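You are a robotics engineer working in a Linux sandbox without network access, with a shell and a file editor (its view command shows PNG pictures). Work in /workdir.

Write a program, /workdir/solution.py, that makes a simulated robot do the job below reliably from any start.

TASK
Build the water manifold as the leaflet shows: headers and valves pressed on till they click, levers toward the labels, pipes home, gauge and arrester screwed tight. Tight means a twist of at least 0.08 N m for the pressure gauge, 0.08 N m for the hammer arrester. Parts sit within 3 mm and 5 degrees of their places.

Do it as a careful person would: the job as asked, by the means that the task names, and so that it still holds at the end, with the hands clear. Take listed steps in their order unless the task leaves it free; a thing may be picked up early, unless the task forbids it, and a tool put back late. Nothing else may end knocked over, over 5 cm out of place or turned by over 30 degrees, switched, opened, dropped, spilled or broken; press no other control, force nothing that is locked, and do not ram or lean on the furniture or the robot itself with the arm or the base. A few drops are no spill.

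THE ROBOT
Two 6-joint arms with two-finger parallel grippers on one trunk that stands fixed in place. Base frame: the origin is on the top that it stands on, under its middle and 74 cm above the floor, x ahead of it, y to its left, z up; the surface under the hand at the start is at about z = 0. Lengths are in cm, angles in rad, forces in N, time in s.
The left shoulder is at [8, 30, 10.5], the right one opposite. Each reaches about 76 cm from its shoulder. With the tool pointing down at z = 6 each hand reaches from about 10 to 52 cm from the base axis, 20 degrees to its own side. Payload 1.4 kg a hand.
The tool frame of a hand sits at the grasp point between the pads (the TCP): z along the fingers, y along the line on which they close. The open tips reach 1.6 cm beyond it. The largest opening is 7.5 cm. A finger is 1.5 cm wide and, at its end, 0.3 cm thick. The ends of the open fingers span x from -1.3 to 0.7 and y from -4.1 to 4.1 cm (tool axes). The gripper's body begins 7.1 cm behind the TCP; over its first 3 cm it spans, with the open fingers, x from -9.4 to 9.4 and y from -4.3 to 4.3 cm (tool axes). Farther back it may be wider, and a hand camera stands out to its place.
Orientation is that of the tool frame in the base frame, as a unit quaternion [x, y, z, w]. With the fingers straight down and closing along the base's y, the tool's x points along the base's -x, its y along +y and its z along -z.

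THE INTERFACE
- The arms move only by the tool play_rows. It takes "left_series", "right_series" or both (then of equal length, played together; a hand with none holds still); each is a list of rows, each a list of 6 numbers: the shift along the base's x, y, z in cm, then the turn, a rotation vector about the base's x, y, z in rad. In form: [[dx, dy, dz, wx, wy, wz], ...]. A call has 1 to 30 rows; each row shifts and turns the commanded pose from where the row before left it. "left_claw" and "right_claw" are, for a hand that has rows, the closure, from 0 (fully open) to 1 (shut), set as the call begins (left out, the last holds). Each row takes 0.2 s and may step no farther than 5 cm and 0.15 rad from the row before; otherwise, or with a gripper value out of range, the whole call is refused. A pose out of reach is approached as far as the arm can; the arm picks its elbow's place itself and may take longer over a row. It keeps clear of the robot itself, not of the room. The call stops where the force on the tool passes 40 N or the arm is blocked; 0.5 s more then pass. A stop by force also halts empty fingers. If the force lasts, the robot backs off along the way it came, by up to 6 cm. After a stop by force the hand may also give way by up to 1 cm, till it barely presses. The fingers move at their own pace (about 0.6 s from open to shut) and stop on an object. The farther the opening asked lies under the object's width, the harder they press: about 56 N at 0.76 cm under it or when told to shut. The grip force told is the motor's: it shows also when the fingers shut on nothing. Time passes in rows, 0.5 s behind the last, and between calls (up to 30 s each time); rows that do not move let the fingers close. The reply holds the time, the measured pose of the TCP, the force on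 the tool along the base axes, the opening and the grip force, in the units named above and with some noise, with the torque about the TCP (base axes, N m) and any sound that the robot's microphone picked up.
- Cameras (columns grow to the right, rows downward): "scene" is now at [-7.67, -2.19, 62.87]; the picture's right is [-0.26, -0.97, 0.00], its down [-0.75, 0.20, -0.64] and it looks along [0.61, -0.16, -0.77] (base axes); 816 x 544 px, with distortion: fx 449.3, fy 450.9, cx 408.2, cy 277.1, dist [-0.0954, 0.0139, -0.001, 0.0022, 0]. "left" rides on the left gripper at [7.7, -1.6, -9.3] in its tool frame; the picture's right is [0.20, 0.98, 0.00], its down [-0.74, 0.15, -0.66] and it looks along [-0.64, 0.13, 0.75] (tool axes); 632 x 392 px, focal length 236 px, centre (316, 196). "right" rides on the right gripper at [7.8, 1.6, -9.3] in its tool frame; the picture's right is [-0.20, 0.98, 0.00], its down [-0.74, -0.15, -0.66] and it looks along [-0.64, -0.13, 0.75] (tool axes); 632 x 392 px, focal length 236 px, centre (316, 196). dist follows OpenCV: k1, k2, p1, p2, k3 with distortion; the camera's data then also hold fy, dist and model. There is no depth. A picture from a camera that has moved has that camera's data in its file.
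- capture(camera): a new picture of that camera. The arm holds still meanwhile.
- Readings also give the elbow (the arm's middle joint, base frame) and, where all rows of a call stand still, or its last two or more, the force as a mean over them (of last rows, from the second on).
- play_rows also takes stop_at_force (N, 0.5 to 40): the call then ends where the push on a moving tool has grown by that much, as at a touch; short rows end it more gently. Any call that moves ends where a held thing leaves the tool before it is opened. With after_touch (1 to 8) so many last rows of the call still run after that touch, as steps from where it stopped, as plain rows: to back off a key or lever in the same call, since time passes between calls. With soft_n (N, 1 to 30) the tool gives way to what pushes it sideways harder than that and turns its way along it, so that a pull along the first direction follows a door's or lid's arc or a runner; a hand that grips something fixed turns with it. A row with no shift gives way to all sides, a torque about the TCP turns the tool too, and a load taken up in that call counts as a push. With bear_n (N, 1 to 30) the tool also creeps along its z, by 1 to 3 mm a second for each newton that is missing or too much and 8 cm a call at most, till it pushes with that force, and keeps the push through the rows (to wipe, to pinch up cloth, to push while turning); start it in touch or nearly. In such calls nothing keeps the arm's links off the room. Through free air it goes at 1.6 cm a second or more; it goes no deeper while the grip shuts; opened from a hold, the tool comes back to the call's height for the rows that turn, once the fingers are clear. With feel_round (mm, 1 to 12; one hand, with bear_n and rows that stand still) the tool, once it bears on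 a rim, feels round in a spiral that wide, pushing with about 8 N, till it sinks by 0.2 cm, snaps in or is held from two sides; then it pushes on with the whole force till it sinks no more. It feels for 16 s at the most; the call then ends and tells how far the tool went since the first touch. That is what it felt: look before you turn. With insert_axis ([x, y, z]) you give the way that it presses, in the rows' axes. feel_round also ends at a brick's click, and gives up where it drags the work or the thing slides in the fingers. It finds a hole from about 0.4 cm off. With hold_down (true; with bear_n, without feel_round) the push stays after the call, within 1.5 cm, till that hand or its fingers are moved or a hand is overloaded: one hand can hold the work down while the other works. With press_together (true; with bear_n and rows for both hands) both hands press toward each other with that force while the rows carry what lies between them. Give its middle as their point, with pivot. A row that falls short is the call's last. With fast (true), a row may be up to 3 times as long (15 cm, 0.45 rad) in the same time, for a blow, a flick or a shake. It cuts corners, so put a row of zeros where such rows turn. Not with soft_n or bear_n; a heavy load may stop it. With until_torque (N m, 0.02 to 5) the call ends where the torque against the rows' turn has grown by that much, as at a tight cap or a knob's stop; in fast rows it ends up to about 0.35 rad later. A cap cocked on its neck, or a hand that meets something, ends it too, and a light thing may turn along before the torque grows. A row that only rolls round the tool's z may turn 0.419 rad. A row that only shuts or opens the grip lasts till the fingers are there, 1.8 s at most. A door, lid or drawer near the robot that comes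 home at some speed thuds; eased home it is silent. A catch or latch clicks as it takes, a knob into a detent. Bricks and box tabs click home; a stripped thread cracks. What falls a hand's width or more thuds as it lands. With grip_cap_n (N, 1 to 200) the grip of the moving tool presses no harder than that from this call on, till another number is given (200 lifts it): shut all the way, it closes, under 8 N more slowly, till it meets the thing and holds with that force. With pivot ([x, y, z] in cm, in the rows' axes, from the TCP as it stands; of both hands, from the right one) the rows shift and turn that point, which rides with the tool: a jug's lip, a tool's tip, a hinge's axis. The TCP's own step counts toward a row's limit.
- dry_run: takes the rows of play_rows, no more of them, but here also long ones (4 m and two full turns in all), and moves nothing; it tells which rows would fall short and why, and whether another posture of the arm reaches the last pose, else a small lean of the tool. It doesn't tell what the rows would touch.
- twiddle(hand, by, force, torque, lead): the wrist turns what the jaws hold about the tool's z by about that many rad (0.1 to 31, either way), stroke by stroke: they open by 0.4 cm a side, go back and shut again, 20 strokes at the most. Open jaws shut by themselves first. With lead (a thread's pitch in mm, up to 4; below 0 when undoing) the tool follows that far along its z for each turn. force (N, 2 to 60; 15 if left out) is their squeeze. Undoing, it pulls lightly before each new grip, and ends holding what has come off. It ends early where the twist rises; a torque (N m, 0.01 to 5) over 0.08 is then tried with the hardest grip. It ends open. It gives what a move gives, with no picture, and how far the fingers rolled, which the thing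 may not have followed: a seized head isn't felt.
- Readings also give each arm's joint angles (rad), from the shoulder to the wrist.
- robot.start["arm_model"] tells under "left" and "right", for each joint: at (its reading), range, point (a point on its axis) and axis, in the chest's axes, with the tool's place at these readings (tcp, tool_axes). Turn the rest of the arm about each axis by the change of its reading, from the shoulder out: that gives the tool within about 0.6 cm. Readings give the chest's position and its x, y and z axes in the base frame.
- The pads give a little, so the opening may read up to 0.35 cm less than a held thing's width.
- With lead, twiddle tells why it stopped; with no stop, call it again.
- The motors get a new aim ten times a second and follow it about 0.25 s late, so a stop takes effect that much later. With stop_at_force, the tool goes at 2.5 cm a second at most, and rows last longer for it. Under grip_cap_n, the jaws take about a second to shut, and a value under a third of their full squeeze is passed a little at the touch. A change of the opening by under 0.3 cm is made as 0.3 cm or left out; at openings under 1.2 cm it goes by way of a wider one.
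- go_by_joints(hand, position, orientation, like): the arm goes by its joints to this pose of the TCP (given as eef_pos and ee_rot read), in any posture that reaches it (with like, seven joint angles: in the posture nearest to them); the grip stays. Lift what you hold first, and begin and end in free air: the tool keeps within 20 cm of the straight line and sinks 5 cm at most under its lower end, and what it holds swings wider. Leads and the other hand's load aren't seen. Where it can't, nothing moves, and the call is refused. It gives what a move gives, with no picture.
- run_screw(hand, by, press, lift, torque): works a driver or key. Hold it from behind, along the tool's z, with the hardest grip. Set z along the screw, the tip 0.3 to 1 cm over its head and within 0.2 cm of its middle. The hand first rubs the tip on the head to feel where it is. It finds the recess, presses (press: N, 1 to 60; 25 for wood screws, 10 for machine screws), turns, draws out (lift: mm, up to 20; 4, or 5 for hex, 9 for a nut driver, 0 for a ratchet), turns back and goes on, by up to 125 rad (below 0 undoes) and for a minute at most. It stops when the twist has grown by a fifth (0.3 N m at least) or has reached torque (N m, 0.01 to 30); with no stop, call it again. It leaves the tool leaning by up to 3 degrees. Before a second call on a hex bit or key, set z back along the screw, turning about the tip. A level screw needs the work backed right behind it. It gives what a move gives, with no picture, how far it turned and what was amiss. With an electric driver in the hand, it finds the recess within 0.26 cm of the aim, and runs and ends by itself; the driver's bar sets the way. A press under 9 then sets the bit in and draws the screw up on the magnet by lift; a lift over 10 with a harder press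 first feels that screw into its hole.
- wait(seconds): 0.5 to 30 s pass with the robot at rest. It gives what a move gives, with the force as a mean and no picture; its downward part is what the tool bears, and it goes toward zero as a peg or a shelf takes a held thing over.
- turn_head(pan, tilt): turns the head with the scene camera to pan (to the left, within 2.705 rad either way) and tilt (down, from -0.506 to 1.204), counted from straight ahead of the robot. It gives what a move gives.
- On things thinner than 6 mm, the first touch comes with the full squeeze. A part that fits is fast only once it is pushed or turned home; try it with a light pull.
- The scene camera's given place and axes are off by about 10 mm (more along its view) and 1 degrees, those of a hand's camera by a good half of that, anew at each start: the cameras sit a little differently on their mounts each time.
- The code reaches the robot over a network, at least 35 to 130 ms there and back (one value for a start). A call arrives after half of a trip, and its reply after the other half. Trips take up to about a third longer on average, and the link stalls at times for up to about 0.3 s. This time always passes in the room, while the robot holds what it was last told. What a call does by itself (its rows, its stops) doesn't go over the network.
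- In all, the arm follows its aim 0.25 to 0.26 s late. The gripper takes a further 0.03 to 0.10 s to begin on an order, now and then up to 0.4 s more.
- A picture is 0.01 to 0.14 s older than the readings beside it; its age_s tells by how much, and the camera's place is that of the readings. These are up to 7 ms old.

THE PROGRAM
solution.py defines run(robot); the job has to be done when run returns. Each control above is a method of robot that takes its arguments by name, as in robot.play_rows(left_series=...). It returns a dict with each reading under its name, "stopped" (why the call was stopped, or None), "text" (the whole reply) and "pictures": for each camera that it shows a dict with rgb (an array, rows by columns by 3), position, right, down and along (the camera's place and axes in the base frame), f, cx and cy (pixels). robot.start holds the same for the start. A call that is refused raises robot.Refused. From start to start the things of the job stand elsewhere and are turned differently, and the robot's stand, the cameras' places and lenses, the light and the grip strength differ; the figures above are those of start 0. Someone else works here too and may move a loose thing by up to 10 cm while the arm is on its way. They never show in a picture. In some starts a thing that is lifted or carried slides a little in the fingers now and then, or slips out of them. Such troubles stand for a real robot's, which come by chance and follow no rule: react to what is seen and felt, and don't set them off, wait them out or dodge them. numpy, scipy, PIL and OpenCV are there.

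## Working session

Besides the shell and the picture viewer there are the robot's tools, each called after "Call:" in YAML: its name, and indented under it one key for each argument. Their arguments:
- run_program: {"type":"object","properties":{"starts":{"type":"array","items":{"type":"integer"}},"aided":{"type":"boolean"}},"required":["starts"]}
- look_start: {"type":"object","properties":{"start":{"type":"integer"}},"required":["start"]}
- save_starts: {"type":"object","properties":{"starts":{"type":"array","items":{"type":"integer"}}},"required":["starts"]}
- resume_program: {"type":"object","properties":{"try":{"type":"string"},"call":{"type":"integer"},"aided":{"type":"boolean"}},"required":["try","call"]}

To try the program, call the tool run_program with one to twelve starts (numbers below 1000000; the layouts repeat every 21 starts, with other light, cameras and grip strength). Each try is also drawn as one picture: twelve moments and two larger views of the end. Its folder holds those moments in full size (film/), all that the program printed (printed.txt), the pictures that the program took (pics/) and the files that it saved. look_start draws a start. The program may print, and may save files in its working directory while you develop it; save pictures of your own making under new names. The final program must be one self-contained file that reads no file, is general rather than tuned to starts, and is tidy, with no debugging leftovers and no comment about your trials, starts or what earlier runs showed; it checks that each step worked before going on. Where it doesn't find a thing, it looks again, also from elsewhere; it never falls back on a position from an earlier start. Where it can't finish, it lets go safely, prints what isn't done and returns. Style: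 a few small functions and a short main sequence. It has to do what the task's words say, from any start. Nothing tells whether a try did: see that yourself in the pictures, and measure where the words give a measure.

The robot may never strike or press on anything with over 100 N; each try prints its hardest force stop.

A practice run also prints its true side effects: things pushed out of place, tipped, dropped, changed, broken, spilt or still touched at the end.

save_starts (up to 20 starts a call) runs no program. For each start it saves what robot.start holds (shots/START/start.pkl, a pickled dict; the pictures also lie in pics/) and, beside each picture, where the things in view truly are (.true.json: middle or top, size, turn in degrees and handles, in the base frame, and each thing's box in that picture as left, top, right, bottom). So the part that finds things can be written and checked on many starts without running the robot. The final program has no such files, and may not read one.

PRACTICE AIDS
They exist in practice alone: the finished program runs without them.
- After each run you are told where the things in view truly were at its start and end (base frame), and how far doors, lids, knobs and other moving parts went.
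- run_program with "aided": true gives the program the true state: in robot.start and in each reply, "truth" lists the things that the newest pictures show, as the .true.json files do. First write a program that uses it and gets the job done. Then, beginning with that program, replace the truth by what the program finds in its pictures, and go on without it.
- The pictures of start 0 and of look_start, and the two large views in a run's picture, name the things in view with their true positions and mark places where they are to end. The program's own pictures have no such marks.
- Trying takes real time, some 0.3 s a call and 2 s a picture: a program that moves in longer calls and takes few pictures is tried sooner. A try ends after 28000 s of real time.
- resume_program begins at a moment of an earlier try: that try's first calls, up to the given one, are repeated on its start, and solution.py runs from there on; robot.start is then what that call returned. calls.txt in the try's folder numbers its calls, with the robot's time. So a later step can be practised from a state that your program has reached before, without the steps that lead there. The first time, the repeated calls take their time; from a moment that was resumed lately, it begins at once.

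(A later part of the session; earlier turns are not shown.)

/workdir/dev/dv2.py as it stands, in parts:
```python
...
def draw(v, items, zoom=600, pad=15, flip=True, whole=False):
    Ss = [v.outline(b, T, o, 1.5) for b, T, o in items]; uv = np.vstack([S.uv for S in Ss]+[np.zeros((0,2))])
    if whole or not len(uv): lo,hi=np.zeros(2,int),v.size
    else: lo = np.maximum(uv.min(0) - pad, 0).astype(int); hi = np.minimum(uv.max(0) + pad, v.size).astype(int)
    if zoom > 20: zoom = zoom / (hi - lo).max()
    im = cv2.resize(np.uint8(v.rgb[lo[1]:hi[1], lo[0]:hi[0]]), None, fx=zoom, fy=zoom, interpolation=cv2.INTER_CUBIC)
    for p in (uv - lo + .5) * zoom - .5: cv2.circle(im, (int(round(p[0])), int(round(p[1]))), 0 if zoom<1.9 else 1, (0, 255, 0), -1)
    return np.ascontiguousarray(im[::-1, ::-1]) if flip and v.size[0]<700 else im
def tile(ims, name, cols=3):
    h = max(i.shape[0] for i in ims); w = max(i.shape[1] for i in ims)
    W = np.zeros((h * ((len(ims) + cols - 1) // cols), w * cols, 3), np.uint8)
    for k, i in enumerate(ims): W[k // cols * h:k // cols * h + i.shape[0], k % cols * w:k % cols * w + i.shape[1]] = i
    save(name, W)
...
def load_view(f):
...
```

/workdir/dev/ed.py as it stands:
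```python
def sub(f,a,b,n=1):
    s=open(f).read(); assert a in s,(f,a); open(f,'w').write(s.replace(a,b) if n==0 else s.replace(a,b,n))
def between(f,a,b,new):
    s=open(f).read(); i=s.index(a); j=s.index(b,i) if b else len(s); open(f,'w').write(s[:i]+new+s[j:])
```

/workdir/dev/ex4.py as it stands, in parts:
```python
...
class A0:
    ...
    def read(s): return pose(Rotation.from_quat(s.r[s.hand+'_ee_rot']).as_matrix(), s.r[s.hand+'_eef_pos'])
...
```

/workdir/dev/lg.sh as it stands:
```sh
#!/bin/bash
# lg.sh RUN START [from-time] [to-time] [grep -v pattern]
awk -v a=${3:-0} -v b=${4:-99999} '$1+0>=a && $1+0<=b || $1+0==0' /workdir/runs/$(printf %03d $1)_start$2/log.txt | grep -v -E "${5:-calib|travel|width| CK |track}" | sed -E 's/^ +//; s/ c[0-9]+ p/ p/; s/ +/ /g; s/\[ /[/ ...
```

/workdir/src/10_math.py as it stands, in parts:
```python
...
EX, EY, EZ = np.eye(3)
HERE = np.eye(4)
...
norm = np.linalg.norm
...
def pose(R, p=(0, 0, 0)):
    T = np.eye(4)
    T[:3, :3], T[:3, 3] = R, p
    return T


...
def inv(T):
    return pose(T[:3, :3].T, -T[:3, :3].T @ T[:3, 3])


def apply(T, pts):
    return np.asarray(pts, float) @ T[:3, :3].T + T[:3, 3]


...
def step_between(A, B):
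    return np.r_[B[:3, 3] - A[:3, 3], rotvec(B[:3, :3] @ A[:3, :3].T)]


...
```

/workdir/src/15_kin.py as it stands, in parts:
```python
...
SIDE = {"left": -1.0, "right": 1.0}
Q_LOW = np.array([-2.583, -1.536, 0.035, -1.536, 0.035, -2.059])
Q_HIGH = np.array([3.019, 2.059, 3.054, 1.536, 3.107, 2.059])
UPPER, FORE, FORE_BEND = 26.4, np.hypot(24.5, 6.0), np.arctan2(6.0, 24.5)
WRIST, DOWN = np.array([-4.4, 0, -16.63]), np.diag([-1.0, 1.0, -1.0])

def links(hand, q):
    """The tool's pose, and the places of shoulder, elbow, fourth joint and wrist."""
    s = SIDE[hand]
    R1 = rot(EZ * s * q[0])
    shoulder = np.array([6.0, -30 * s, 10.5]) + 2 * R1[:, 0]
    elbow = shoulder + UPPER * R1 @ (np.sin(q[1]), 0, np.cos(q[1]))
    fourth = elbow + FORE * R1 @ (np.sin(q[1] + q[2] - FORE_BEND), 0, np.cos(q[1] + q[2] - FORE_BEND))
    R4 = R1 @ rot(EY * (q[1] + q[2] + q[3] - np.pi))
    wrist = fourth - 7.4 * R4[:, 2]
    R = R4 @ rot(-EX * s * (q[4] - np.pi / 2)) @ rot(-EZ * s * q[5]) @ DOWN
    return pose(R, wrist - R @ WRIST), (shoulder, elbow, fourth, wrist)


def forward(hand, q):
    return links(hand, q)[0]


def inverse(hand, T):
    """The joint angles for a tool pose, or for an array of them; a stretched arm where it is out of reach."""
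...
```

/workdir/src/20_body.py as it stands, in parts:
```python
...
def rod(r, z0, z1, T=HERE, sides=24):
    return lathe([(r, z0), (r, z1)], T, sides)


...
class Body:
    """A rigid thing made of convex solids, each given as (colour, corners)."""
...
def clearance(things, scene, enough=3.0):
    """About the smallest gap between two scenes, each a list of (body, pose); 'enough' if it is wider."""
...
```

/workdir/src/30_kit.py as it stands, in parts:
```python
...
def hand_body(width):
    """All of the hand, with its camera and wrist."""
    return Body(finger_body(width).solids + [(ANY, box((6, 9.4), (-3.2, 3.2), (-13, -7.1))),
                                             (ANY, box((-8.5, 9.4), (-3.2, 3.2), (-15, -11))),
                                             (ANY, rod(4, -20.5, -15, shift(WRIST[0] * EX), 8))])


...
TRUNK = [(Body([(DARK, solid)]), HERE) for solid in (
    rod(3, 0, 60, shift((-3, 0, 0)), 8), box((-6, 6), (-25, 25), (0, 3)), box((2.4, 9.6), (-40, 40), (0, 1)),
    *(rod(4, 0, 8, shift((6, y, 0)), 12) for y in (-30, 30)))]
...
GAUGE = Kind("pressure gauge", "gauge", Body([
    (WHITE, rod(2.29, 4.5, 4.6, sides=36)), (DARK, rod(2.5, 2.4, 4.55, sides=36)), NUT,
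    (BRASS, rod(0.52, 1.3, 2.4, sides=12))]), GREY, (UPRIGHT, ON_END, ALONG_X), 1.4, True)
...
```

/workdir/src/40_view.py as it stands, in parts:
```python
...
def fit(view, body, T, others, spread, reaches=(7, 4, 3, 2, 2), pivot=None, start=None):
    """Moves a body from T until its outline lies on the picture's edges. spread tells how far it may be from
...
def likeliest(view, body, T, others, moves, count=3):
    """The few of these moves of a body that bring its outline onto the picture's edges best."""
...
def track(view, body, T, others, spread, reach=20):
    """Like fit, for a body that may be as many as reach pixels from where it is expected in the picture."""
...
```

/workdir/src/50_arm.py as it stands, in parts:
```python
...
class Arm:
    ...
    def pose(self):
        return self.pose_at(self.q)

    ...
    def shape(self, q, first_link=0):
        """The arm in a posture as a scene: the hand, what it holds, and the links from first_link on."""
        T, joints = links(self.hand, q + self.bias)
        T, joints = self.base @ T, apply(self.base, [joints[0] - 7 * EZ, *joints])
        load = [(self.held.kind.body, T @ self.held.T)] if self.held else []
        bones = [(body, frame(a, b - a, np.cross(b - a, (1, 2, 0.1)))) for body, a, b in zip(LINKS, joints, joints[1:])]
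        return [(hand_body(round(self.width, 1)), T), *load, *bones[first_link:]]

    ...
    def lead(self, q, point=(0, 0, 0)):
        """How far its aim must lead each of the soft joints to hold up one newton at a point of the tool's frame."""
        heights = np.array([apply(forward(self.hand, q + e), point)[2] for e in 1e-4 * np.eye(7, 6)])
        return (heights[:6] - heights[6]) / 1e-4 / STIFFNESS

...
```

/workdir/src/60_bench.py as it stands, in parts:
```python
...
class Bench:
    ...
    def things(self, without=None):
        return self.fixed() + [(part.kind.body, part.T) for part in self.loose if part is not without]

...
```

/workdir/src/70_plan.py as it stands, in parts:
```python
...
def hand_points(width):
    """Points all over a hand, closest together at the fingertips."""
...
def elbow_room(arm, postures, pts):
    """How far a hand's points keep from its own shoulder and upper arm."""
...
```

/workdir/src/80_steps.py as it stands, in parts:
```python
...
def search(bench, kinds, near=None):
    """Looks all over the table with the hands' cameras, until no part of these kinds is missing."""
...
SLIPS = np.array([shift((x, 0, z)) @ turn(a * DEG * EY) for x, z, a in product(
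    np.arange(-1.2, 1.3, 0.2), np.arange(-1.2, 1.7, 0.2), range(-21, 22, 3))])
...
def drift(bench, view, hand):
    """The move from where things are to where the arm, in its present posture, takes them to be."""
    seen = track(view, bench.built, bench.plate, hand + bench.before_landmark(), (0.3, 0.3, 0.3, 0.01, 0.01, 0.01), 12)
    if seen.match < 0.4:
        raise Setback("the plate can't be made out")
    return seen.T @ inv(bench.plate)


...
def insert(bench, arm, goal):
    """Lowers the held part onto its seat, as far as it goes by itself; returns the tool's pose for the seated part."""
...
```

```bash
cd /workdir; f(){ echo "== $1"; dev/lg.sh 18 $1 $2 $3 'calib| CK |track|say|lineup|update|travel' | grep -E '^[0-9]' | sed -E 's/lever valve|water header//; s/ F \[.*//; s/ cost.*//; s/load \[[^]]*\]/load/' | cut -c1-135 | tail -${4:-8}; }; f 1 380 410; f 2 1255 1282; f 5 1325 1352; f 5 1385 1412;  f 5 2110 2139; f 6 225 255; f 6 915 941; f 12 320 348
```

```text
== 1
395.6 p52 settle left miss [-0.13 0.12 0.09|0.4 0.1 -0.2]
399.6 p52 settle left miss [0.09 0.01 0.45|0.1 -0.5 0.2]
401.2 p52 width 0 -> 2.38 grip 51.90
403.6 p52 width 0 -> 2.38 grip 52.30
403.6 p53 load 4 0.78 113 [0.04 -0.01 0.21|0.4 0.1 0.2]
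403.6 p53 held est-true [-0.21 0.26 -0.07] true [47.4, 31.2, 5.5] yaw -49.00 tilt 91
403.6 p53 PLAN hammer arrester [47.86 32.38 5.43] left steps 2 h[0. 0. 4.8] w4.5/4.5 tilt 10->10 to [26. 15. 2.] up0
409.2 p53 SETBACK stopped in row 7 (left hand): the held thing left the tool; the commanded pose is now the measured one
== 2
1266.8 p105 pre 0.91 [0.26 0.02 -0.02] [-0.32 0.11 0.06]
1269.6 p105 settle left miss [-0.40 0.26 -0.32|0.3 -0.5 -0.8]
1272.0 p105 settle left miss [-0.09 0.05 0.09|-0.1 -0.5 -0.4]
1276.1 p105 settle left miss [0.08 -0.05 0.31|-0.1 -1.0 0.1]
1277.6 p105 width 0 -> 3.43 grip 49.70
1280.7 p105 SETBACK stopped in row 6 (left hand): the held thing left the tool; the commanded pose is now the measured one
1281.5 p105 width 0 -> 0.00 grip 34.50
1281.5 p105 DROPPED [23.45 9.42 5.81]
== 5
1334.3 p125 width 5.42 -> 5.44 grip 0.00
1339.5 p126 pre 0.59 [0.75 -0.31 0.02] [0.3 0.19 -0.07]
1342.2 p126 settle right miss [0.01 0.36 0.29|0.9 0.1 0.0]
1344.5 p126 settle right miss [0.06 0.13 0.17|0.3 -0.2 -0.2]
1348.5 p126 settle right miss [0.10 -0.09 0.36|0.1 -0.2 -0.3]
1349.6 p126 width 0 -> 3.44 grip 58.60
1351.6 p126 width 0 -> 0.00 grip 40.40
1351.6 p126 DROPPED [16.69 -45.72 5.26]
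== 5
1392.5 p129 width 0 -> 3.42 grip 58.40
1394.8 p129 width 0 -> 3.42 grip 59.40
1394.8 p130 load 4 0.70 172 [0.05 -0.00 -0.19|-0.0 0.0 -0.0]
1394.8 p130 held est-true [-0.32 0.13 0.39] true [14.5, -46.5, 4.0] yaw -12.00 tilt 90
1394.8 p130 PLAN red  [15.54 -46.72 4.39] right steps 2 h[-0.5 -0.1 3.9] w3.4/5.4 tilt 37->54 to [24. -6. 1.] up1
1410.9 p130 SETBACK stopped in row 12 (right hand): the held thing left the tool; the commanded pose is now the measured one
1411.6 p130 width 0 -> 0.00 grip 32.90
1411.6 p130 DROPPED [23.8 -3.98 21. ]
== 5
2124.2 p185 width 0 -> 2.34 grip 58.80
2126.7 p185 width 0 -> 2.34 grip 58.60
2126.7 p186 load 4 0.81 162 [-0.02 0.16 0.02|-1.5 -0.6 0.9]
2126.7 p186 held est-true [-0.11 0.09 0.03] true [22.3, 4.4, 8.3] yaw -147.00 tilt 2
2126.7 p186 PLAN blue  [23.05 4.21 8.33] left steps 1 h[0. 0. 5.4] w4.3/4.3 tilt 28->27 to [34. -7. 5.] up1
2138.2 p186 SETBACK stopped in row 9 (left hand): the held thing left the tool; the commanded pose is now the measured one
2139.0 p186 width 0 -> 0.00 grip 41.00
2139.0 p186 DROPPED [23.7 3.11 17.6 ]
== 6
239.7 p35 settle left miss [0.07 0.06 -0.07|-0.3 0.0 -0.1]
243.6 p35 settle left miss [-0.05 -0.06 0.14|-0.1 0.0 -0.0]
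244.7 p35 width 0 -> 2.81 grip 53.10
247.2 p35 width 0 -> 2.81 grip 53.10
247.2 p36 load 4 0.79 177 [-0.31 0.11 0.73|0.5 -0.9 0.6]
247.2 p36 held est-true [-0.21 0.25 -0.15] true [36.1, 13.5, 7.2] yaw 0.00 tilt 1
247.2 p36 PLAN cold  [36.82 11.87 7.05] left steps 1 h[0. -8.2 1.6] w4.8/4.8 tilt 17->17 to [33. -3. 2.] up1
254.3 p36 SETBACK stopped in row 9 (left hand): the held thing left the tool; the commanded pose is now the measured one
== 6
933.4 p92 width 0 -> 4.92 grip 52.90
936.1 p92 width 0 -> 4.95 grip 0.60
936.1 p93 load 4 0.99 167 [-0.10 0.04 1.41|0.1 6.4 -1.0]
936.1 p93 held est-true [0.92 0.97 2.58] true [25.9, 28.4, 3.4] yaw 176.00 tilt 34
936.1 p93 PLAN pressure gauge [28.02 27.66 5.98] left steps 2 h[0. 0. 3.5] w7.0/7.0 tilt 7->3 to [23. 8. 1.] up1
939.8 p93 SETBACK stopped in row 1 (left hand): the held thing left the tool; the commanded pose is now the measured one
940.6 p93 width 0 -> 0.00 grip 38.90
940.6 p93 DROPPED [28.24 27.62 6.08]
== 12
338.7 p37 width 0 -> 2.81 grip 59.50
341.2 p37 width 0 -> 2.81 grip 58.70
341.2 p38 load 4 0.60 264 [0.37 0.01 -0.39|0.3 1.4 -0.2]
341.2 p38 held est-true [0.06 -0.26 0.47] true [22.8, -0.4, 7.6] yaw -90.00 tilt 0
341.2 p38 PLAN hot  [22.54 -0.1 8.07] right steps 1 h[0. -2.8 1.6] w4.8/4.8 tilt 19->20 to [42. -0. 2.] up1
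346.8 p38 SETBACK stopped in row 7 (right hand): the held thing left the tool; the commanded pose is now the measured one
347.7 p38 width 0 -> 0.00 grip 45.30
347.7 p38 DROPPED [26.77 0.69 14.27]
```

```bash
cd /workdir; f(){ echo "== $1"; dev/lg.sh 18 $1 $2 $3 'calib| CK |track|say|lineup|travel|width|settle' | grep -E '^[0-9]' | sed -E 's/lever valve|water header//; s/ F \[.*//; s/ cost.*//; s/load \[[^]]*\]/load/' | cut -c1-165 | head -${4:-8}; }; f 6 820 925 22; f 5 2541 2900 34
```

```text
== 6
823.0 p81 seen [0.89, 0.89, 0.89] [0.06 -0.05 -0.19|-0.1 -0.5 0.3]
823.0 p81 DONE hammer arrester true-seat [0. 0. 0.] true [42.8, -13.0, 9.8] yaw 153.00 tilt 0 [5.1, 14.5]
833.0 p82 update red lever [52. -37.1 2. ] 0.70; blue plas [41. -42.9 5.4] 0.90; red plast [47.8 -43.1 5.4] 0.93; white pla [47.8 -37.1 5.4] 0.61
847.5 p83 update pressure [28. 27.6 3.3] 0.87
847.5 p83 PLAN pressure gauge [27.98 27.61 3.26] left steps 2 h[0. 0. 3.5] w7.0/7.0 tilt 4->0 to [23. 8. 1.] up1
853.6 p84 pre 0.43 [-0.1 -0.17 -0.05] [-2.02 0.34 -0.84]
853.6 p84 SETBACK the pressure gauge isn't where it was
858.1 p85 update pressure [27.9 27.6 3.3] 0.86
858.1 p85 PLAN pressure gauge [27.94 27.57 3.27] left steps 2 h[0. 0. 3.5] w7.0/7.0 tilt 4->0 to [23. 8. 1.] up1
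872.4 p86 pre 0.39 [-0.02 0.09 -0.05] [4.24 0.87 -2.02]
872.4 p86 SETBACK the pressure gauge isn't where it was
877.7 p87 update pressure [28. 27.5 3.3] 0.87
877.7 p87 PLAN pressure gauge [27.99 27.49 3.31] left steps 2 h[0. 0. 3.5] w7.0/7.0 tilt 7->0 to [23. 8. 1.] up1
892.0 p88 pre 0.41 [-0.38 -0.01 -0.04] [-0.56 0.35 -0.28]
892.0 p88 SETBACK the pressure gauge isn't where it was
897.7 p89 update pressure [27.9 27.6 3.3] 0.85
897.7 p89 PLAN pressure gauge [27.88 27.62 3.27] left steps 2 h[0. 0. 3.5] w7.0/7.0 tilt 4->0 to [23. 8. 1.] up1
909.7 p90 pre 0.38 [-0.14 0.1 -0.05] [1.12 2.69 -1.32]
909.7 p90 SETBACK the pressure gauge isn't where it was
919.0 p91 update pressure [28. 27.5 3.3] 0.88
919.0 p91 PLAN pressure gauge [27.96 27.49 3.32] left steps 2 h[0. 0. 3.5] w7.0/7.0 tilt 5->9 to [23. 8. 1.] up1
924.8 p92 pre 0.52 [0.04 0.44 -0.03] [1.23 0.31 -2.7 ]
== 5
2551.2 p222 update red plast [49.4 -41.3 5.5] 0.92; blue plas [42. -35.2 5.4] 0.79; blue plas [42.1 -47.1 5.4] 0.79; red plast [49. -47. 5.4] 0.81; blue plas [41.9 -
2557.8 p223 update 
2563.1 p224 update red plast [49.4 -41.3 5.5] 0.93; blue plas [42. -35.1 5.4] 0.83; red plast [49.1 -47.1 5.4] 0.83; blue plas [42.1 -47.1 5.4] 0.78; blue plas [42. 
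2572.4 p225 update 
2579.1 p226 update 
2582.8 p227 update blue plas [41.8 -35.2 5.4] 0.86; blue plas [41.9 -41.1 5.4] 0.84; blue plas [41.9 -47.2 5.4] 0.91
2586.0 p228 update blue plas [42. -47.1 5.4] 0.91; red plast [48.9 -40.8 5.4] 0.74; blue plas [41.8 -40.8 5.4] 0.79; white pla [48.8 -34.9 5.4] 0.45; blue plas [41.9
2589.4 p229 update 
2601.2 p230 update 
2605.2 p231 update 
2610.6 p232 update blue leve [20.7 5.8 2. ] 0.33
2614.7 p233 update 
2620.0 p234 update red plast [49.1 -41.2 5.4] 0.90; blue plas [42. -35.2 5.4] 0.85; blue plas [42.1 -47.2 5.4] 0.81; red plast [49.1 -47.1 5.4] 0.80; blue plas [41.8
2628.9 p235 update 
2636.0 p236 update 
2645.4 p237 update blue plas [41.6 -35.6 5.4] 0.82; blue plas [41.7 -41.1 5.5] 0.82; red plast [48.7 -41.3 5.4] 0.73; blue plas [41.8 -47.6 5.4] 0.81; red plast [48.
2648.2 p238 update red plast [49.3 -41.2 5.4] 0.79; blue plas [42.1 -41.1 5.4] 0.76; white pla [48.9 -35.1 5.4] 0.68; blue plas [42. -35.1 5.4] 0.63
2651.2 p239 update 
2662.8 p240 update 
2665.9 p241 update 
2678.3 p242 update 
2689.2 p243 update red plast [49.2 -41.2 5.4] 0.91; blue plas [42. -35.2 5.4] 0.84; blue plas [42.1 -47.2 5.4] 0.80; red plast [49.1 -47.1 5.4] 0.83; blue plas [41.9
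2689.2 p243 PLAN blue  [21.43 6.63 2.1 ] left steps 2 h[-0.5 0.1 3.9] w5.4/5.4 tilt 39->54 to [24. 4. 1.] up1
2703.0 p244 pre 0.22 [-0.34 -0.44 0. ] [0.12 0.26 2.22]
2703.0 p244 SETBACK the blue  isn't where it was
2709.7 p245 update 
2715.0 p246 update red plast [49.2 -41.2 5.4] 0.92; blue plas [42.1 -35.2 5.4] 0.84; blue plas [42.1 -47.2 5.4] 0.82; red plast [49.1 -47.1 5.4] 0.85; blue plas [41.
2723.5 p247 update 
2730.3 p248 update 
2734.0 p249 update blue plas [41.8 -35.2 5.4] 0.82; blue plas [41.8 -41. 5.4] 0.92; blue plas [41.9 -47.2 5.4] 0.93
2737.3 p250 update blue plas [42. -47. 5.4] 0.92; red plast [48.9 -40.9 5.5] 0.88; blue plas [41.8 -40.7 5.4] 0.76; white pla [48.7 -34.9 5.4] 0.43; blue plas [41.8 
2740.5 p251 update 
2751.9 p252 update 
2756.0 p253 update 
```

```bash
cd /workdir; cat dev/dv2.py; python3 - <<'E'
import pickle,cv2,numpy as np
ims=[]
for s,k in ((6,84),(6,86),(5,232),(5,244)):
    d=pickle.load(open('runs/018_start%d/view%03d.pkl'%(s,k),'rb')); im=d['rgb']; ims.append(cv2.resize(im,(474,294),interpolation=cv2.INTER_AREA))
    print(k,[(t['name'],t['centre'],t['tilt']) for t in d['truth'] if 'gauge' in t['name'] or 'blue lever' in t['name']])
cv2.imwrite('/tmp/a.png',np.vstack([np.hstack(ims[:2]),np.hstack(ims[2:])])[...,::-1])
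E
```

```text
import os
os.environ['OPENBLAS_NUM_THREADS']='1'
import sys,glob,json,pickle,time
from PIL import Image
for _f in sorted(glob.glob('/workdir/src/*.py')): exec(compile(open(_f).read(),_f,'exec'))
np.set_printoptions(precision=3, suppress=True, linewidth=170)
def rundir(n,s='*'): return sorted(glob.glob(f'/workdir/runs/{n:03d}_start{s}'))[0]
def save(n,a): Image.fromarray(np.uint8(a)).save(f'/workdir/v/{n}.png')
def truth(s):
    return list({(t['name'],tuple(t['centre'])):t for f in glob.glob(f'/workdir/shots/{s}/pics/*.true.json') for t in json.load(open(f))['things']}.values())
def draw(v, items, zoom=600, pad=15, flip=True, whole=False):
    Ss = [v.outline(b, T, o, 1.5) for b, T, o in items]; uv = np.vstack([S.uv for S in Ss]+[np.zeros((0,2))])
    if whole or not len(uv): lo,hi=np.zeros(2,int),v.size
    else: lo = np.maximum(uv.min(0) - pad, 0).astype(int); hi = np.minimum(uv.max(0) + pad, v.size).astype(int)
    if zoom > 20: zoom = zoom / (hi - lo).max()
    im = cv2.resize(np.uint8(v.rgb[lo[1]:hi[1], lo[0]:hi[0]]), None, fx=zoom, fy=zoom, interpolation=cv2.INTER_CUBIC)
    for p in (uv - lo + .5) * zoom - .5: cv2.circle(im, (int(round(p[0])), int(round(p[1]))), 0 if zoom<1.9 else 1, (0, 255, 0), -1)
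    return np.ascontiguousarray(im[::-1, ::-1]) if flip and v.size[0]<700 else im
def tile(ims, name, cols=3):
    h = max(i.shape[0] for i in ims); w = max(i.shape[1] for i in ims)
    W = np.zeros((h * ((len(ims) + cols - 1) // cols), w * cols, 3), np.uint8)
    for k, i in enumerate(ims): W[k // cols * h:k // cols * h + i.shape[0], k % cols * w:k % cols * w + i.shape[1]] = i
    save(name, W)
def ortho(v,x0,x1,y0,y1,z,s=20):
    X,Y=np.meshgrid(np.arange(x1,x0,-1/s),np.arange(y1,y0,-1/s),indexing='ij')
    uv=v.project(np.stack([X,Y,X*0+z],-1)).astype(np.float32)
    return np.uint8(np.clip(cv2.remap(v.rgb,uv[...,0],uv[...,1],cv2.INTER_CUBIC),0,255))
P0=shift((36.3,-10,PLATE_TOP))
def kind_of(name): return [k for k in KINDS if k.name==name][0]
def load_view(f):
    d=pickle.load(open(f,'rb')); v=View.__new__(View); v.rgb=np.float32(d['rgb']); v.focal=d['focal']; v.centre=d['centre']; v.T=d['T']; v.size=np.array(v.rgb.shape[1::-1])
    b=Bench.__new__(Bench); b.plate=d['plate']; b.mounted=[Part(kind_of(n),T) for n,T in d['mounted']]; b.loose=[Part(kind_of(n),T) for n,T in d['loose']]; b.arms=[]
    b.built=PLATE.body
    b.built=joined([p for p in b.mounted if p.kind.family=="header"])
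    for h,a in zip(SIDE,d['arms']):
        A=Arm.__new__(Arm); A.hand=h; A.told=forward(h,a['q']); A.width=a['width']; A.base=a['base']; A.bias=a['bias']; A.mount=a['mount']; A.held=a['held'] and Part(kind_of(a['held'][0]),a['held'][1]); b.arms.append(A)
    if d['tag']=='scene': hid=[p for A in b.arms for p in A.shape(A.q)]; A=None
    else: A=b.arms[d['tag']=='right']; hid=[(finger_body(round(A.width,2)),A.pose)]+A.shape(A.q,4)[1:]
    v.balance(b.things()+hid)
    return SimpleNamespace(v=v,b=b,hid=hid,arm=A,d=d,W=b.plate@inv(P0))
def est_truth(p,W):
    """centre, yaw, tilt of a found part in the truth's terms"""
    T=inv(W)@p.T; return apply(T,p.kind.body.mid), np.degrees(np.arccos(T[2,2]))
PAL=np.uint8([(230,200,0),(220,110,50),(255,0,0),(0,60,255),(110,85,60),(150,150,150),(255,255,255),(0,0,0),(250,240,200),(60,90,60)])
84 [('pressure gauge', [27.2, 29.1, 3.2], 0), ('blue lever valve', [18.4, -24.9, 1.7], 90), ('blue lever valve', [16.4, -16.9, 1.1], 90), ('blue lever valve', [25.8, -55.9, 1.1], 90), ('blue lever valve', [36.2, -32.8, 2.0], 90)]
86 [('pressure gauge', [27.2, 29.1, 3.2], 0), ('blue lever valve', [18.4, -24.9, 1.7], 90), ('blue lever valve', [16.4, -16.9, 1.1], 90), ('blue lever valve', [25.8, -55.9, 1.1], 90), ('blue lever valve', [36.2, -32.8, 2.0], 90)]
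232 [('pressure gauge', [32.8, -23.9, 7.4], 0), ('blue lever valve', [32.3, -6.6, 8.6], 0), ('blue lever valve', [19.9, 6.5, 2.6], 90), ('blue lever valve', [32.2, -12.2, 8.6], 1), ('blue lever valve', [32.2, -1.1, 8.6], 0)]
244 [('pressure gauge', [32.8, -23.9, 7.4], 0), ('blue lever valve', [32.3, -6.6, 8.6], 0), ('blue lever valve', [19.9, 6.5, 2.6], 90), ('blue lever valve', [32.2, -12.2, 8.6], 1), ('blue lever valve', [32.2, -1.1, 8.6], 0)]
```

View /tmp/a.png

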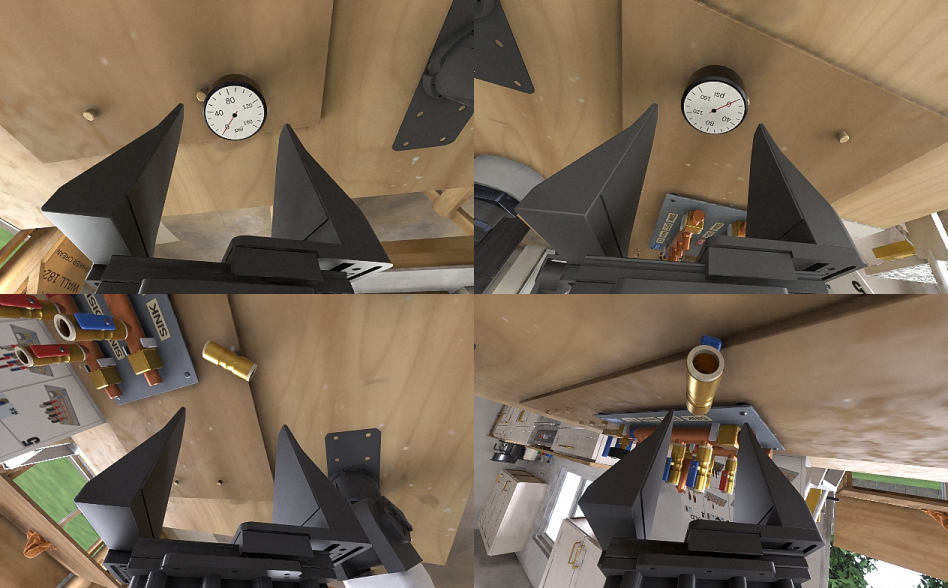

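```bash
cd /workdir; cat > dev/t1.py <<'E'
exec(open('dev/dv2.py').read())
ims=[]
for k in (83,84,86):
    L=load_view('runs/018_start6/view%03d.pkl'%k); p=[p for p in L.b.loose if p.kind is GAUGE][0]
    o=L.b.things(p)+L.hid
    s=track(L.v,GAUGE.body,p.T,o,(0.5,0.5,0.05,0.03,0.03,0.1)); print(s.match,s.count,step_between(p.T,s.T))
    ims.append(draw(L.v,[(GAUGE.body,s.T,o)],300))
    s=fit(L.v,GAUGE.body,s.T,o,(0.5,0.5,0.5,0.03,0.03,0.1)); print('  ',s.match,s.count,step_between(p.T,s.T))
tile(ims,'a')
E
python3 dev/t1.py
```

```text
0.6896551724137931 116 [ 0.111  0.221 -0.029 -0.012  0.003  0.004]
   1.0 114 [ 0.139  0.214 -0.522 -0.014  0.004  0.001]
0.4166666666666667 168 [-0.109 -0.289 -0.043 -0.033  0.008 -0.012]
   0.725609756097561 164 [-0.061  0.062 -0.465  0.004  0.001 -0.027]
0.3546511627906977 172 [-0.071  0.364 -0.068  0.075  0.017 -0.03 ]
   0.8303030303030303 165 [ 0.087  0.287 -0.553  0.103 -0.005 -0.047]
```

View /workdir/v/a.png

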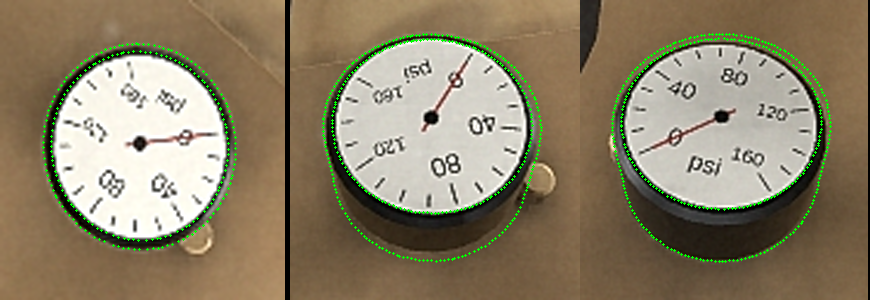

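```bash
cd /workdir; cat > dev/t2.py <<'E'
exec(open('dev/dv2.py').read())
import re,collections
R=collections.defaultdict(list)
for f in sorted(glob.glob('runs/018_start*/log.txt')):
    d=os.path.dirname(f); lines=open(f).read().split('\n'); pl=None;pre=None
    for l in lines:
        m=re.search(r'PLAN (.*?) \[(.*?)\]',l)
        if m: pl=(m.group(1),np.array(m.group(2).split(),float))
        m=re.search(r' p(\d+) +pre ',l)
        if m: pre=(int(m.group(1)),pl)
        if 'SETBACK' in l: pre=None
        m=re.search(r' p(\d+) +load .*\[(\S+ \S+ \S+)\|',l)
        if m and pre and int(m.group(1))==pre[0]+1:
            L=load_view(d+'/view%03d.pkl'%pre[0]); p=min(L.b.loose,key=lambda p:norm(p.place-pre[1][1])); o=L.b.things(p)+L.hid
            a=track(L.v,p.kind.body,p.T,o,(0.5,0.5,0.05,0.03,0.03,0.1)); b=track(L.v,p.kind.body,p.T,o,(0.6,0.6,0.4,0.03,0.03,0.1))
            L2=load_view(d+'/view%03d.pkl'%(pre[0]+1)); A=L2.arm; L2.v.T=A.mount; h=A.held; fi=[(L2.hid[0][0],HERE)]
            fs=[fit(L2.v,h.kind.body,T,fi,(0.4,0.03,0.4,0.015,0.025,0.03),pivot=np.zeros(3)) for T in [h.T]+likeliest(L2.v,h.kind.body,h.T,fi,SLIPS)]
            s=max(fs,key=lambda f:f.match)
            c=A.pose[:3,:3]@(apply(s.T,h.kind.body.mid)-h.place)
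            R[p.kind.family].append([(apply(b.T,p.kind.body.mid)-apply(a.T,p.kind.body.mid))[2],c[2],a.match,b.match]); pre=None
for k,v in R.items():
    v=np.array(v); print(k,len(v),'rms load %.2f -> %.2f'%(np.sqrt(np.median(v[:,1]**2))*1.48,np.sqrt(np.median((v[:,1]-v[:,0])**2))*1.48),'mean d %.2f load %.2f'%(np.median(v[:,0]),np.median(v[:,1])),'match',v[:,2:].mean(0),v[:,2:].min(0))
    print('   ',' '.join('%.1f/%.1f'%(a,b) for a,b,_,_ in v[:26]))
E
time python3 dev/t2.py
```

```text
header 30 rms load 0.40 -> 0.13 mean d -0.20 load -0.23 match [0.702 0.799] [0.521 0.598]
    -0.3/-0.2 0.2/0.3 -0.4/-0.4 -0.3/-0.4 -0.1/-0.3 -0.2/-0.2 -0.0/-0.4 -0.2/-0.1 0.2/0.3 -0.3/-0.3 -0.1/-0.2 -0.2/-0.2 -0.2/-0.1 -0.2/-0.3 -0.4/-0.5 -0.1/0.3 0.1/0.2 -0.2/-0.3 -0.1/-0.1 -0.4/-0.5 -0.0/0.0 -0.2/-0.1 -0.2/-0.3 -0.3/-0.4 -0.4/-0.5 -0.4/-0.5
arrester 23 rms load 0.12 -> 0.10 mean d -0.03 load -0.01 match [0.773 0.818] [0.619 0.635]
    -0.2/-0.3 -0.2/-0.3 0.0/-0.0 -0.0/0.0 0.1/0.9 0.1/0.3 -0.2/-0.2 0.0/0.1 -0.0/0.0 0.1/0.1 -0.1/0.1 -0.1/-0.1 0.1/-0.0 -0.2/-0.4 0.1/0.1 -0.0/-0.0 -0.2/-0.2 0.1/0.2 -0.5/-0.4 -0.2/-0.1 -0.2/-0.0 -0.2/-0.1 -0.0/-0.1
gauge 13 rms load 0.39 -> 0.14 mean d -0.24 load -0.18 match [0.637 0.77 ] [0.442 0.683]
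    -0.2/-0.3 0.2/0.3 -0.2/-0.2 -0.1/0.1 0.2/0.3 0.0/0.0 -0.4/-0.2 -0.1/-0.4 -0.4/-0.3 0.0/0.1 -0.6/-1.4 -0.4/-0.3 -0.3/-0.0
valve 43 rms load 0.11 -> 0.06 mean d -0.01 load 0.01 match [0.815 0.858] [0.492 0.658]
    0.2/0.3 -0.0/0.0 -0.1/-0.0 0.0/0.1 0.3/0.2 0.4/0.3 0.0/0.0 0.2/0.2 -0.1/-0.1 -0.0/-0.0 -0.1/0.2 0.0/0.1 -0.0/0.0 0.1/0.1 -0.1/-0.1 -0.1/-0.0 -0.1/-0.1 0.3/0.3 -0.1/-0.1 -0.0/-0.1 0.1/0.1 -0.1/-0.0 -0.1/-0.1 0.3/0.2 -0.1/0.0 -0.0/-0.0
pipe 4 rms load 0.04 -> 0.35 mean d -0.22 load 0.02 match [0.752 0.929] [0.662 0.818]
    -0.3/0.0 -0.2/0.0 -0.2/0.0 -0.1/0.0
real	1m6.346s
user	1m5.580s
sys	0m0.442s
```

```bash
cd /workdir; cat > dev/t3.py <<'E'
exec(open('dev/dv2.py').read())
out={}
for k in list(range(190,196))+list(range(200,207))+list(range(267,280)):
    L=load_view('runs/018_start2/view%03d.pkl'%k); A=L.arm; h=A.held
    if not h: continue
    D=drift(L.b,L.v,L.hid); cam=L.v.T; fi=[(L.hid[0][0],HERE)]
    t=min((t for t in L.d['truth'] if t['name']==h.kind.name),key=lambda t:norm(apply(L.W,t['centre'])-apply(A.pose,h.place)))
    L.v.T=A.mount; row=[]
    for r in (0.76,0.78,0.8):
        b=Body([(h.kind.body.colour[0],rod(r,0,9))])
        s=fit(L.v,b,h.T,fi,(0.6,0.03,0.6,0.015,0.05,0.03),(7,4,3,2,2,1.5,1.5),pivot=np.zeros(3))
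        e=apply(inv(D)@A.pose@s.T,b.mid)-apply(L.W,t['centre']); out.setdefault((h.kind.name,k//100*100 if k<260 else 260,r),[]).append(np.r_[e,s.match])
for k,v in out.items(): print(k,np.median(v,0),np.std(v,0))
E
python3 dev/t3.py
```

```text
('red plastic pipe', 100, 0.76) [-0.22  -0.118 -0.036  0.885] [0.066 0.031 0.059 0.109]
('red plastic pipe', 100, 0.78) [-0.126 -0.08  -0.015  0.874] [0.085 0.033 0.055 0.098]
('red plastic pipe', 100, 0.8) [-0.067 -0.046 -0.019  0.833] [0.114 0.039 0.047 0.101]
('red plastic pipe', 200, 0.76) [-0.051 -0.08  -0.309  0.842] [0.078 0.041 0.097 0.037]
('red plastic pipe', 200, 0.78) [ 0.006 -0.055 -0.349  0.883] [0.065 0.032 0.097 0.024]
('red plastic pipe', 200, 0.8) [ 0.114 -0.016 -0.413  0.882] [0.072 0.029 0.113 0.023]
('blue plastic pipe', 260, 0.76) [-0.139 -0.064  0.099  0.929] [0.036 0.027 0.025 0.098]
('blue plastic pipe', 260, 0.78) [-0.037 -0.011  0.081  0.947] [0.043 0.025 0.025 0.109]
('blue plastic pipe', 260, 0.8) [0.048 0.032 0.073 0.92 ] [0.063 0.024 0.023 0.107]
```

```bash
cd /workdir; f(){ echo "== $1"; dev/lg.sh 18 $1 $2 $3 "calib| CK |track|say|travel|width|$5" | grep -E '^[0-9]' | sed -E 's/lever valve|water header//; s/ cost.*//; s/load \[[^]]*\]/load/' | cut -c1-135 | head -${4:-8}; }; f 12 385 475 36 'est-true'; f 12 935 975 12 xxx
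```

```text
== 12
385.1 p40 settle left miss [-0.27 -0.21 -0.31|1.6 0.2 1.1] F [0.6, -0.4, -1.2] tare 1.69
387.6 p40 settle left miss [0.01 0.18 -0.17|0.9 -0.3 0.3] F [0.0, -0.2, -0.7] tare 2.26
391.8 p40 settle left miss [0.02 -0.17 0.39|-0.3 -0.4 -0.0] F [0.2, -0.2, 0.4] tare 2.26
395.3 p41 load 4 0.74 209 [-0.02 0.02 0.43|1.0 -1.4 0.0]
395.3 p41 PLAN hot  [22.21 0.33 7.6 ] left steps 1 h[0. -2.8 1.6] w4.8/4.8 tilt 17->17 to [42. -0. 2.] up1
402.0 p42 load 4 0.83 204 [0.05 -0.01 -0.01|0.2 0.2 0.0]
402.0 p42 lineup [-0.06 -0.18 2.35] [0.71 -1.81 1.72]
405.5 p42 settle left miss [0.09 -0.54 0.05|0.8 -1.2 1.2] F [4.4, -4.3, -2.0] tare 2.61
405.5 p43 load 4 0.82 205 [-0.01 0.01 0.01|-0.1 -0.0 0.0]
405.5 p43 lineup [0.05 -0.6 -0.02] [0.86 -1.16 1.09]
408.9 p43 settle left miss [0.01 -0.07 -0.08|0.8 -0.2 0.1] F [2.5, -3.8, -3.5] tare 3.14
408.9 p44 load 4 0.79 209 [0.00 0.01 -0.00|-0.1 0.0 -0.0]
408.9 p44 lineup [-0.04 -0.19 -0.01] [0.8 -0.35 0.03]
412.4 p44 settle left miss [0.06 -0.19 0.09|-0.2 -0.1 -0.0] F [7.9, -6.9, -1.8] tare 3.21
412.4 p45 load 4 0.78 209 [-0.02 0.00 0.01|0.0 0.0 -0.0]
412.4 p45 lineup [0.05 -0.28 0.04] [-0.03 -0.07 -0.05]
415.9 p45 settle left miss [0.12 -0.14 0.44|-0.7 -0.8 0.0] F [-1.0, 1.5, -6.7] tare 2.41
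415.9 p46 load 4 0.81 209 [0.00 -0.00 -0.01|0.0 -0.1 -0.0]
415.9 p46 lineup [0.12 -0.36 0.53] [-0.86 -0.84 -0.09]
419.4 p46 settle left miss [0.23 -0.22 1.75|-1.4 -1.6 -0.1] F [-4.3, 3.9, -6.8] tare 0.63
419.4 p47 load 4 0.82 204 [0.01 -0.01 -0.00|0.1 0.0 0.0]
419.4 p47 lineup [0.29 -0.44 1.8 ] [-1.46 -1.59 -0.18]
422.8 p47 settle left miss [0.29 -0.28 0.67|-0.9 -1.2 -0.1] F [-2.1, 2.1, -4.7] tare -0.25
425.9 p47 SETBACK the hot  can't be lined up
426.8 p48 load 4 0.85 200 [-0.00 -0.01 0.00|0.2 0.0 -0.0]
426.8 p48 PLAN hot  [43.38 -4.25 12.24] left steps 1 h[0. -2.8 1.6] w2.8/4.8 tilt 21->17 to [42. -0. 2.] up1
431.6 p49 load 4 0.80 201 [-0.04 0.02 0.02|-0.2 0.1 0.0]
431.6 p49 lineup [-0.02 -0.06 -0.4 ] [0.84 0.52 0.01]
435.2 p49 settle left miss [0.15 -0.05 -0.67|0.5 0.4 0.2] F [-1.8, 1.1, -5.8] tare 0.67
435.2 p50 load 4 0.74 209 [0.01 0.01 -0.01|-0.2 0.1 -0.0]
435.2 p50 lineup [0.14 -0.07 -0.56] [0.65 0.13 0.21]
438.6 p50 settle left miss [0.41 -0.28 0.81|-0.9 -1.1 0.1] F [-3.3, 3.5, -6.1] tare -0.03
438.6 p51 load 4 0.79 211 [0.01 -0.02 -0.01|0.2 -0.2 0.0]
438.6 p51 lineup [0.38 -0.48 0.79] [-1.13 -0.75 -0.06]
442.0 p51 settle left miss [0.17 -0.14 -0.28|-0.4 -0.1 -0.1] F [0.0, -0.3, -5.1] tare 0.07
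442.0 p52 load 4 0.78 209 [0.02 0.01 -0.02|-0.2 -0.0 0.0]
== 12
943.0 p96 update pressure [26.3 24.6 3.2] 0.82
943.0 p96 PLAN pressure gauge [26.3 24.58 3.22] right steps 1 h[0. 0. 3.5] w7.0/7.0 tilt 37->36 to [33. -23. 5.] up1
962.0 p97 pre 0.68 [0.75 0.41 0.08] [-1.8 1.33 -1.39]
964.8 p97 settle right miss [-0.18 -0.11 -0.81|-1.0 0.6 0.3] F [-0.7, -4.6, -1.5] tare -0.39
967.3 p97 settle right miss [-0.25 -0.28 -1.38|-1.5 0.7 -0.1] F [2.1, 7.1, 1.8] tare 0.00
969.7 p97 settle right miss [0.11 0.12 0.35|0.3 -0.1 -0.1] F [2.1, 6.3, 1.6] tare 0.25
972.1 p97 settle right miss [-0.07 -0.12 -0.59|-0.8 0.2 0.1] F [0.3, 1.8, -0.4] tare 0.65
972.1 p97 SETBACK the right hand doesn't get to its place
```

```bash
cd /workdir; cat > dev/t4.py <<'E'
import re,glob,pickle,os,numpy as np,collections
R=collections.defaultdict(list)
for f in sorted(glob.glob('runs/018_start*/log.txt')):
    d=os.path.dirname(f); prev=None;n=0
    for l in open(f):
        if 'PLAN' in l: n=0
        m=re.search(r' p(\d+) +settle (\w+) miss \[(.*?)\|',l)
        if m: prev=m
        m=re.search(r' p(\d+) +lineup',l)
        if m:
            n+=1
            if n>2 and prev:
                v=pickle.load(open(d+'/view%03d.pkl'%int(m.group(1)),'rb')); a=v['arms'][prev.group(2)=='right']; e=np.array(prev.group(3).split(),float)
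                R[(a['held'][0].split()[-1]=='header',round((a['q'][2]-0.24)/0.15)*0.15)].append([np.hypot(*e[:2]),abs(e[2])])
for k in sorted(R): v=np.array(R[k]); print(k[0],'%.2f'%k[1],len(v),np.median(v,0).round(2),np.percentile(v,90,0).round(2))
E
python3 dev/t4.py
```

```text
False 0.45 3 [0.08 0.18] [0.18 0.61]
False 0.60 7 [0.1  0.31] [0.19 0.51]
False 0.75 14 [0.07 0.2 ] [0.1  0.31]
False 0.90 7 [0.13 0.28] [0.19 0.3 ]
False 1.05 27 [0.1  0.13] [0.18 0.31]
False 1.20 36 [0.07 0.08] [0.14 0.18]
False 1.35 12 [0.09 0.06] [0.14 0.11]
False 1.50 8 [0.13 0.09] [0.19 0.14]
False 1.65 32 [0.1  0.05] [0.16 0.13]
False 2.10 1 [0.03 0.01] [0.03 0.01]
False 2.25 4 [0.1  0.22] [0.14 0.28]
True 0.30 2 [0.41 1.28] [0.48 1.66]
True 0.45 10 [0.15 0.35] [0.23 0.65]
True 0.60 6 [0.11 0.1 ] [0.15 0.37]
True 0.75 28 [0.11 0.16] [0.16 0.5 ]
True 0.90 1 [0.04 0.08] [0.04 0.08]
True 1.20 12 [0.23 0.27] [0.38 0.85]
True 1.35 5 [0.12 0.19] [0.15 0.3 ]
```

```bash
cd /workdir; python3 - <<'E'
import sys; sys.path.insert(0,'dev')
from ed import *
f='src/10_math.py'
sub(f,'''    T = np.eye(4)
    T[:3, :3], T[:3, 3] = R, p
    return T''','''    T = np.zeros((*R.shape[:-2], 4, 4))
    T[..., :3, :3], T[..., :3, 3], T[..., 3, 3] = R, p, 1
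    return T''')
f='src/15_kin.py'
between(f,'def links(','def forward(','''def hinge(axis, a):
    K, a = np.cross(np.eye(3), axis), np.asarray(a)[..., None, None]
    return np.eye(3) + np.sin(a) * K + (1 - np.cos(a)) * (K @ K)


def links(hand, q):
    """The tool's pose, and the places of shoulder, elbow, fourth joint and wrist; q may be an array of postures."""
    s, (q1, q2, q3, q4, q5, q6) = SIDE[hand], np.moveaxis(q, -1, 0)
    R1 = hinge(EZ, s * q1)
    shoulder = (6.0, -30 * s, 10.5) + 2 * R1[..., 0]
    elbow = shoulder + UPPER * (R1 @ hinge(EY, q2))[..., 2]
    fourth = elbow + FORE * (R1 @ hinge(EY, q2 + q3 - FORE_BEND))[..., 2]
    R4 = R1 @ hinge(EY, q2 + q3 + q4 - np.pi)
    wrist = fourth - 7.4 * R4[..., 2]
    R = R4 @ hinge(EX, s * (np.pi / 2 - q5)) @ hinge(EZ, -s * q6) @ DOWN
    return pose(R, wrist - R @ WRIST), (shoulder, elbow, fourth, wrist)


''')
sub('src/50_arm.py','''        heights = np.array([apply(forward(self.hand, q + e), point)[2] for e in 1e-4 * np.eye(7, 6)])''','''        heights = forward(self.hand, q + 1e-4 * np.eye(7, 6))[:, 2] @ np.r_[point, 1]''')
E
cat > dev/t5.py <<'E'
exec(open('dev/dv2.py').read())
q=np.random.uniform(Q_LOW+.3,Q_HIGH-.3,(5,6));q[:,2]=1.5;q[:,1]=.5
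print(abs(inverse('left',forward('left',q))-q).max(), abs(forward('right',q)[1]-forward('right',q[1])).max())
for s,k in ((9,147),(9,149),(9,151),(2,176),(6,96)):
    L=load_view('runs/018_start%d/view%03d.pkl'%(s,k)); A=L.arm; q=A.q; T,j=links(A.hand,q)
    pts=apply(T,hand_points(2.32))[None]
    hb=[(hand_body(round(A.width,1)),T)]
    print(s,k,A.hand,T[:3,3],q,'elbow told',elbow_room(A,q[None],pts),'mixed',elbow_room(A,q[None],apply(A.pose,hand_points(2.32))[None]),'trunk',[round(float(clearance(hb,[t],9)),1) for t in TRUNK],'minz',pts[0,:,2].min())
E
python3 dev/t5.py;  dev/lg.sh 18 6 941 975 'calib| CK |track|say' | grep -E '^[0-9]' | cut -c1-150
```

```text
6.661338147750939e-16 0.0
9 147 right [ 13.958 -42.736   2.482] [-1.497 -0.449  2.612  1.026  0.894 -1.61 ] elbow told [3.048] mixed [4.683] trunk [9.0, 9.0, 1.2, 2.6, 9.0] minz 0.7561114903598676
9 149 right [ 14.251 -43.395   2.852] [-1.498 -0.462  2.608  1.007  0.877 -1.608] elbow told [3.433] mixed [5.065] trunk [9.0, 9.0, 1.4, 2.9, 9.0] minz 1.1520529764363616
9 151 right [ 14.196 -43.086   2.162] [-1.495 -0.45   2.629  0.984  0.882 -1.6  ] elbow told [3.205] mixed [4.822] trunk [9.0, 9.0, 1.0, 2.8, 9.0] minz 0.476170713686471
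2 176 right [ 16.617 -24.773   6.528] [ 0.544 -0.328  2.355  1.198  1.663  0.116] elbow told [-1.008] mixed [-0.695] trunk [9.0, 7.0, 4.4, 5.7, 9.0] minz 4.7317515057545005
6 96 left [18.582 25.112  8.828] [ 1.449 -0.308  2.537  1.357  2.131 -0.962] elbow told [1.476] mixed [3.104] trunk [9.0, 3.5, 4.6, 9.0, 2.6] minz 7.192519096806664
942.7 p93 width 7.50 -> 7.49 grip 0.10
947.3 p93 travel left [22.45 28.64 18.13] miss [0.02 0.02 0.15|-0.2 -0.5 -0.3]
947.3 p94 update pressure [20.4 24. 3.3] 0.48
953.0 p94 travel left [15.35 24. 14.26] miss [0.03 -0.04 0.03|-0.4 -0.6 -0.8]
953.0 p95 update pressure [20. 23.6 3.4] 0.45
953.0 p95 PLAN pressure gauge [19.95 23.64 3.37] left steps 2 h[0. 0. 0.6] w4.0/4.0 tilt 42->45 to [25. 5. 3.] up0 cost 1.5
957.0 p95 width 3.95 -> 3.99 grip 0.00
965.0 p95 travel left [19.8 23.62 9.14] miss [-0.24 0.32 -0.09|0.7 0.4 1.1]
965.0 p96 pre 0.59 [0.21 -0.05 -0.02] [-0.6 -0.61 0.26]
967.8 p96 settle left miss [-0.01 0.01 0.08|0.5 -0.1 0.1] F [-1.1, -1.4, -1.0] tare 0.71
971.4 p96 width 3.95 -> 3.99 grip 0.00
973.3 p96 SETBACK the arm is out of reach
974.3 p96 width 7.50 -> 7.49 grip 0.10
974.3 p96 SETBACK no place to look from
974.3 p96 SETBACK no place to look from
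974.3 p96 SETBACK no place to look from
```

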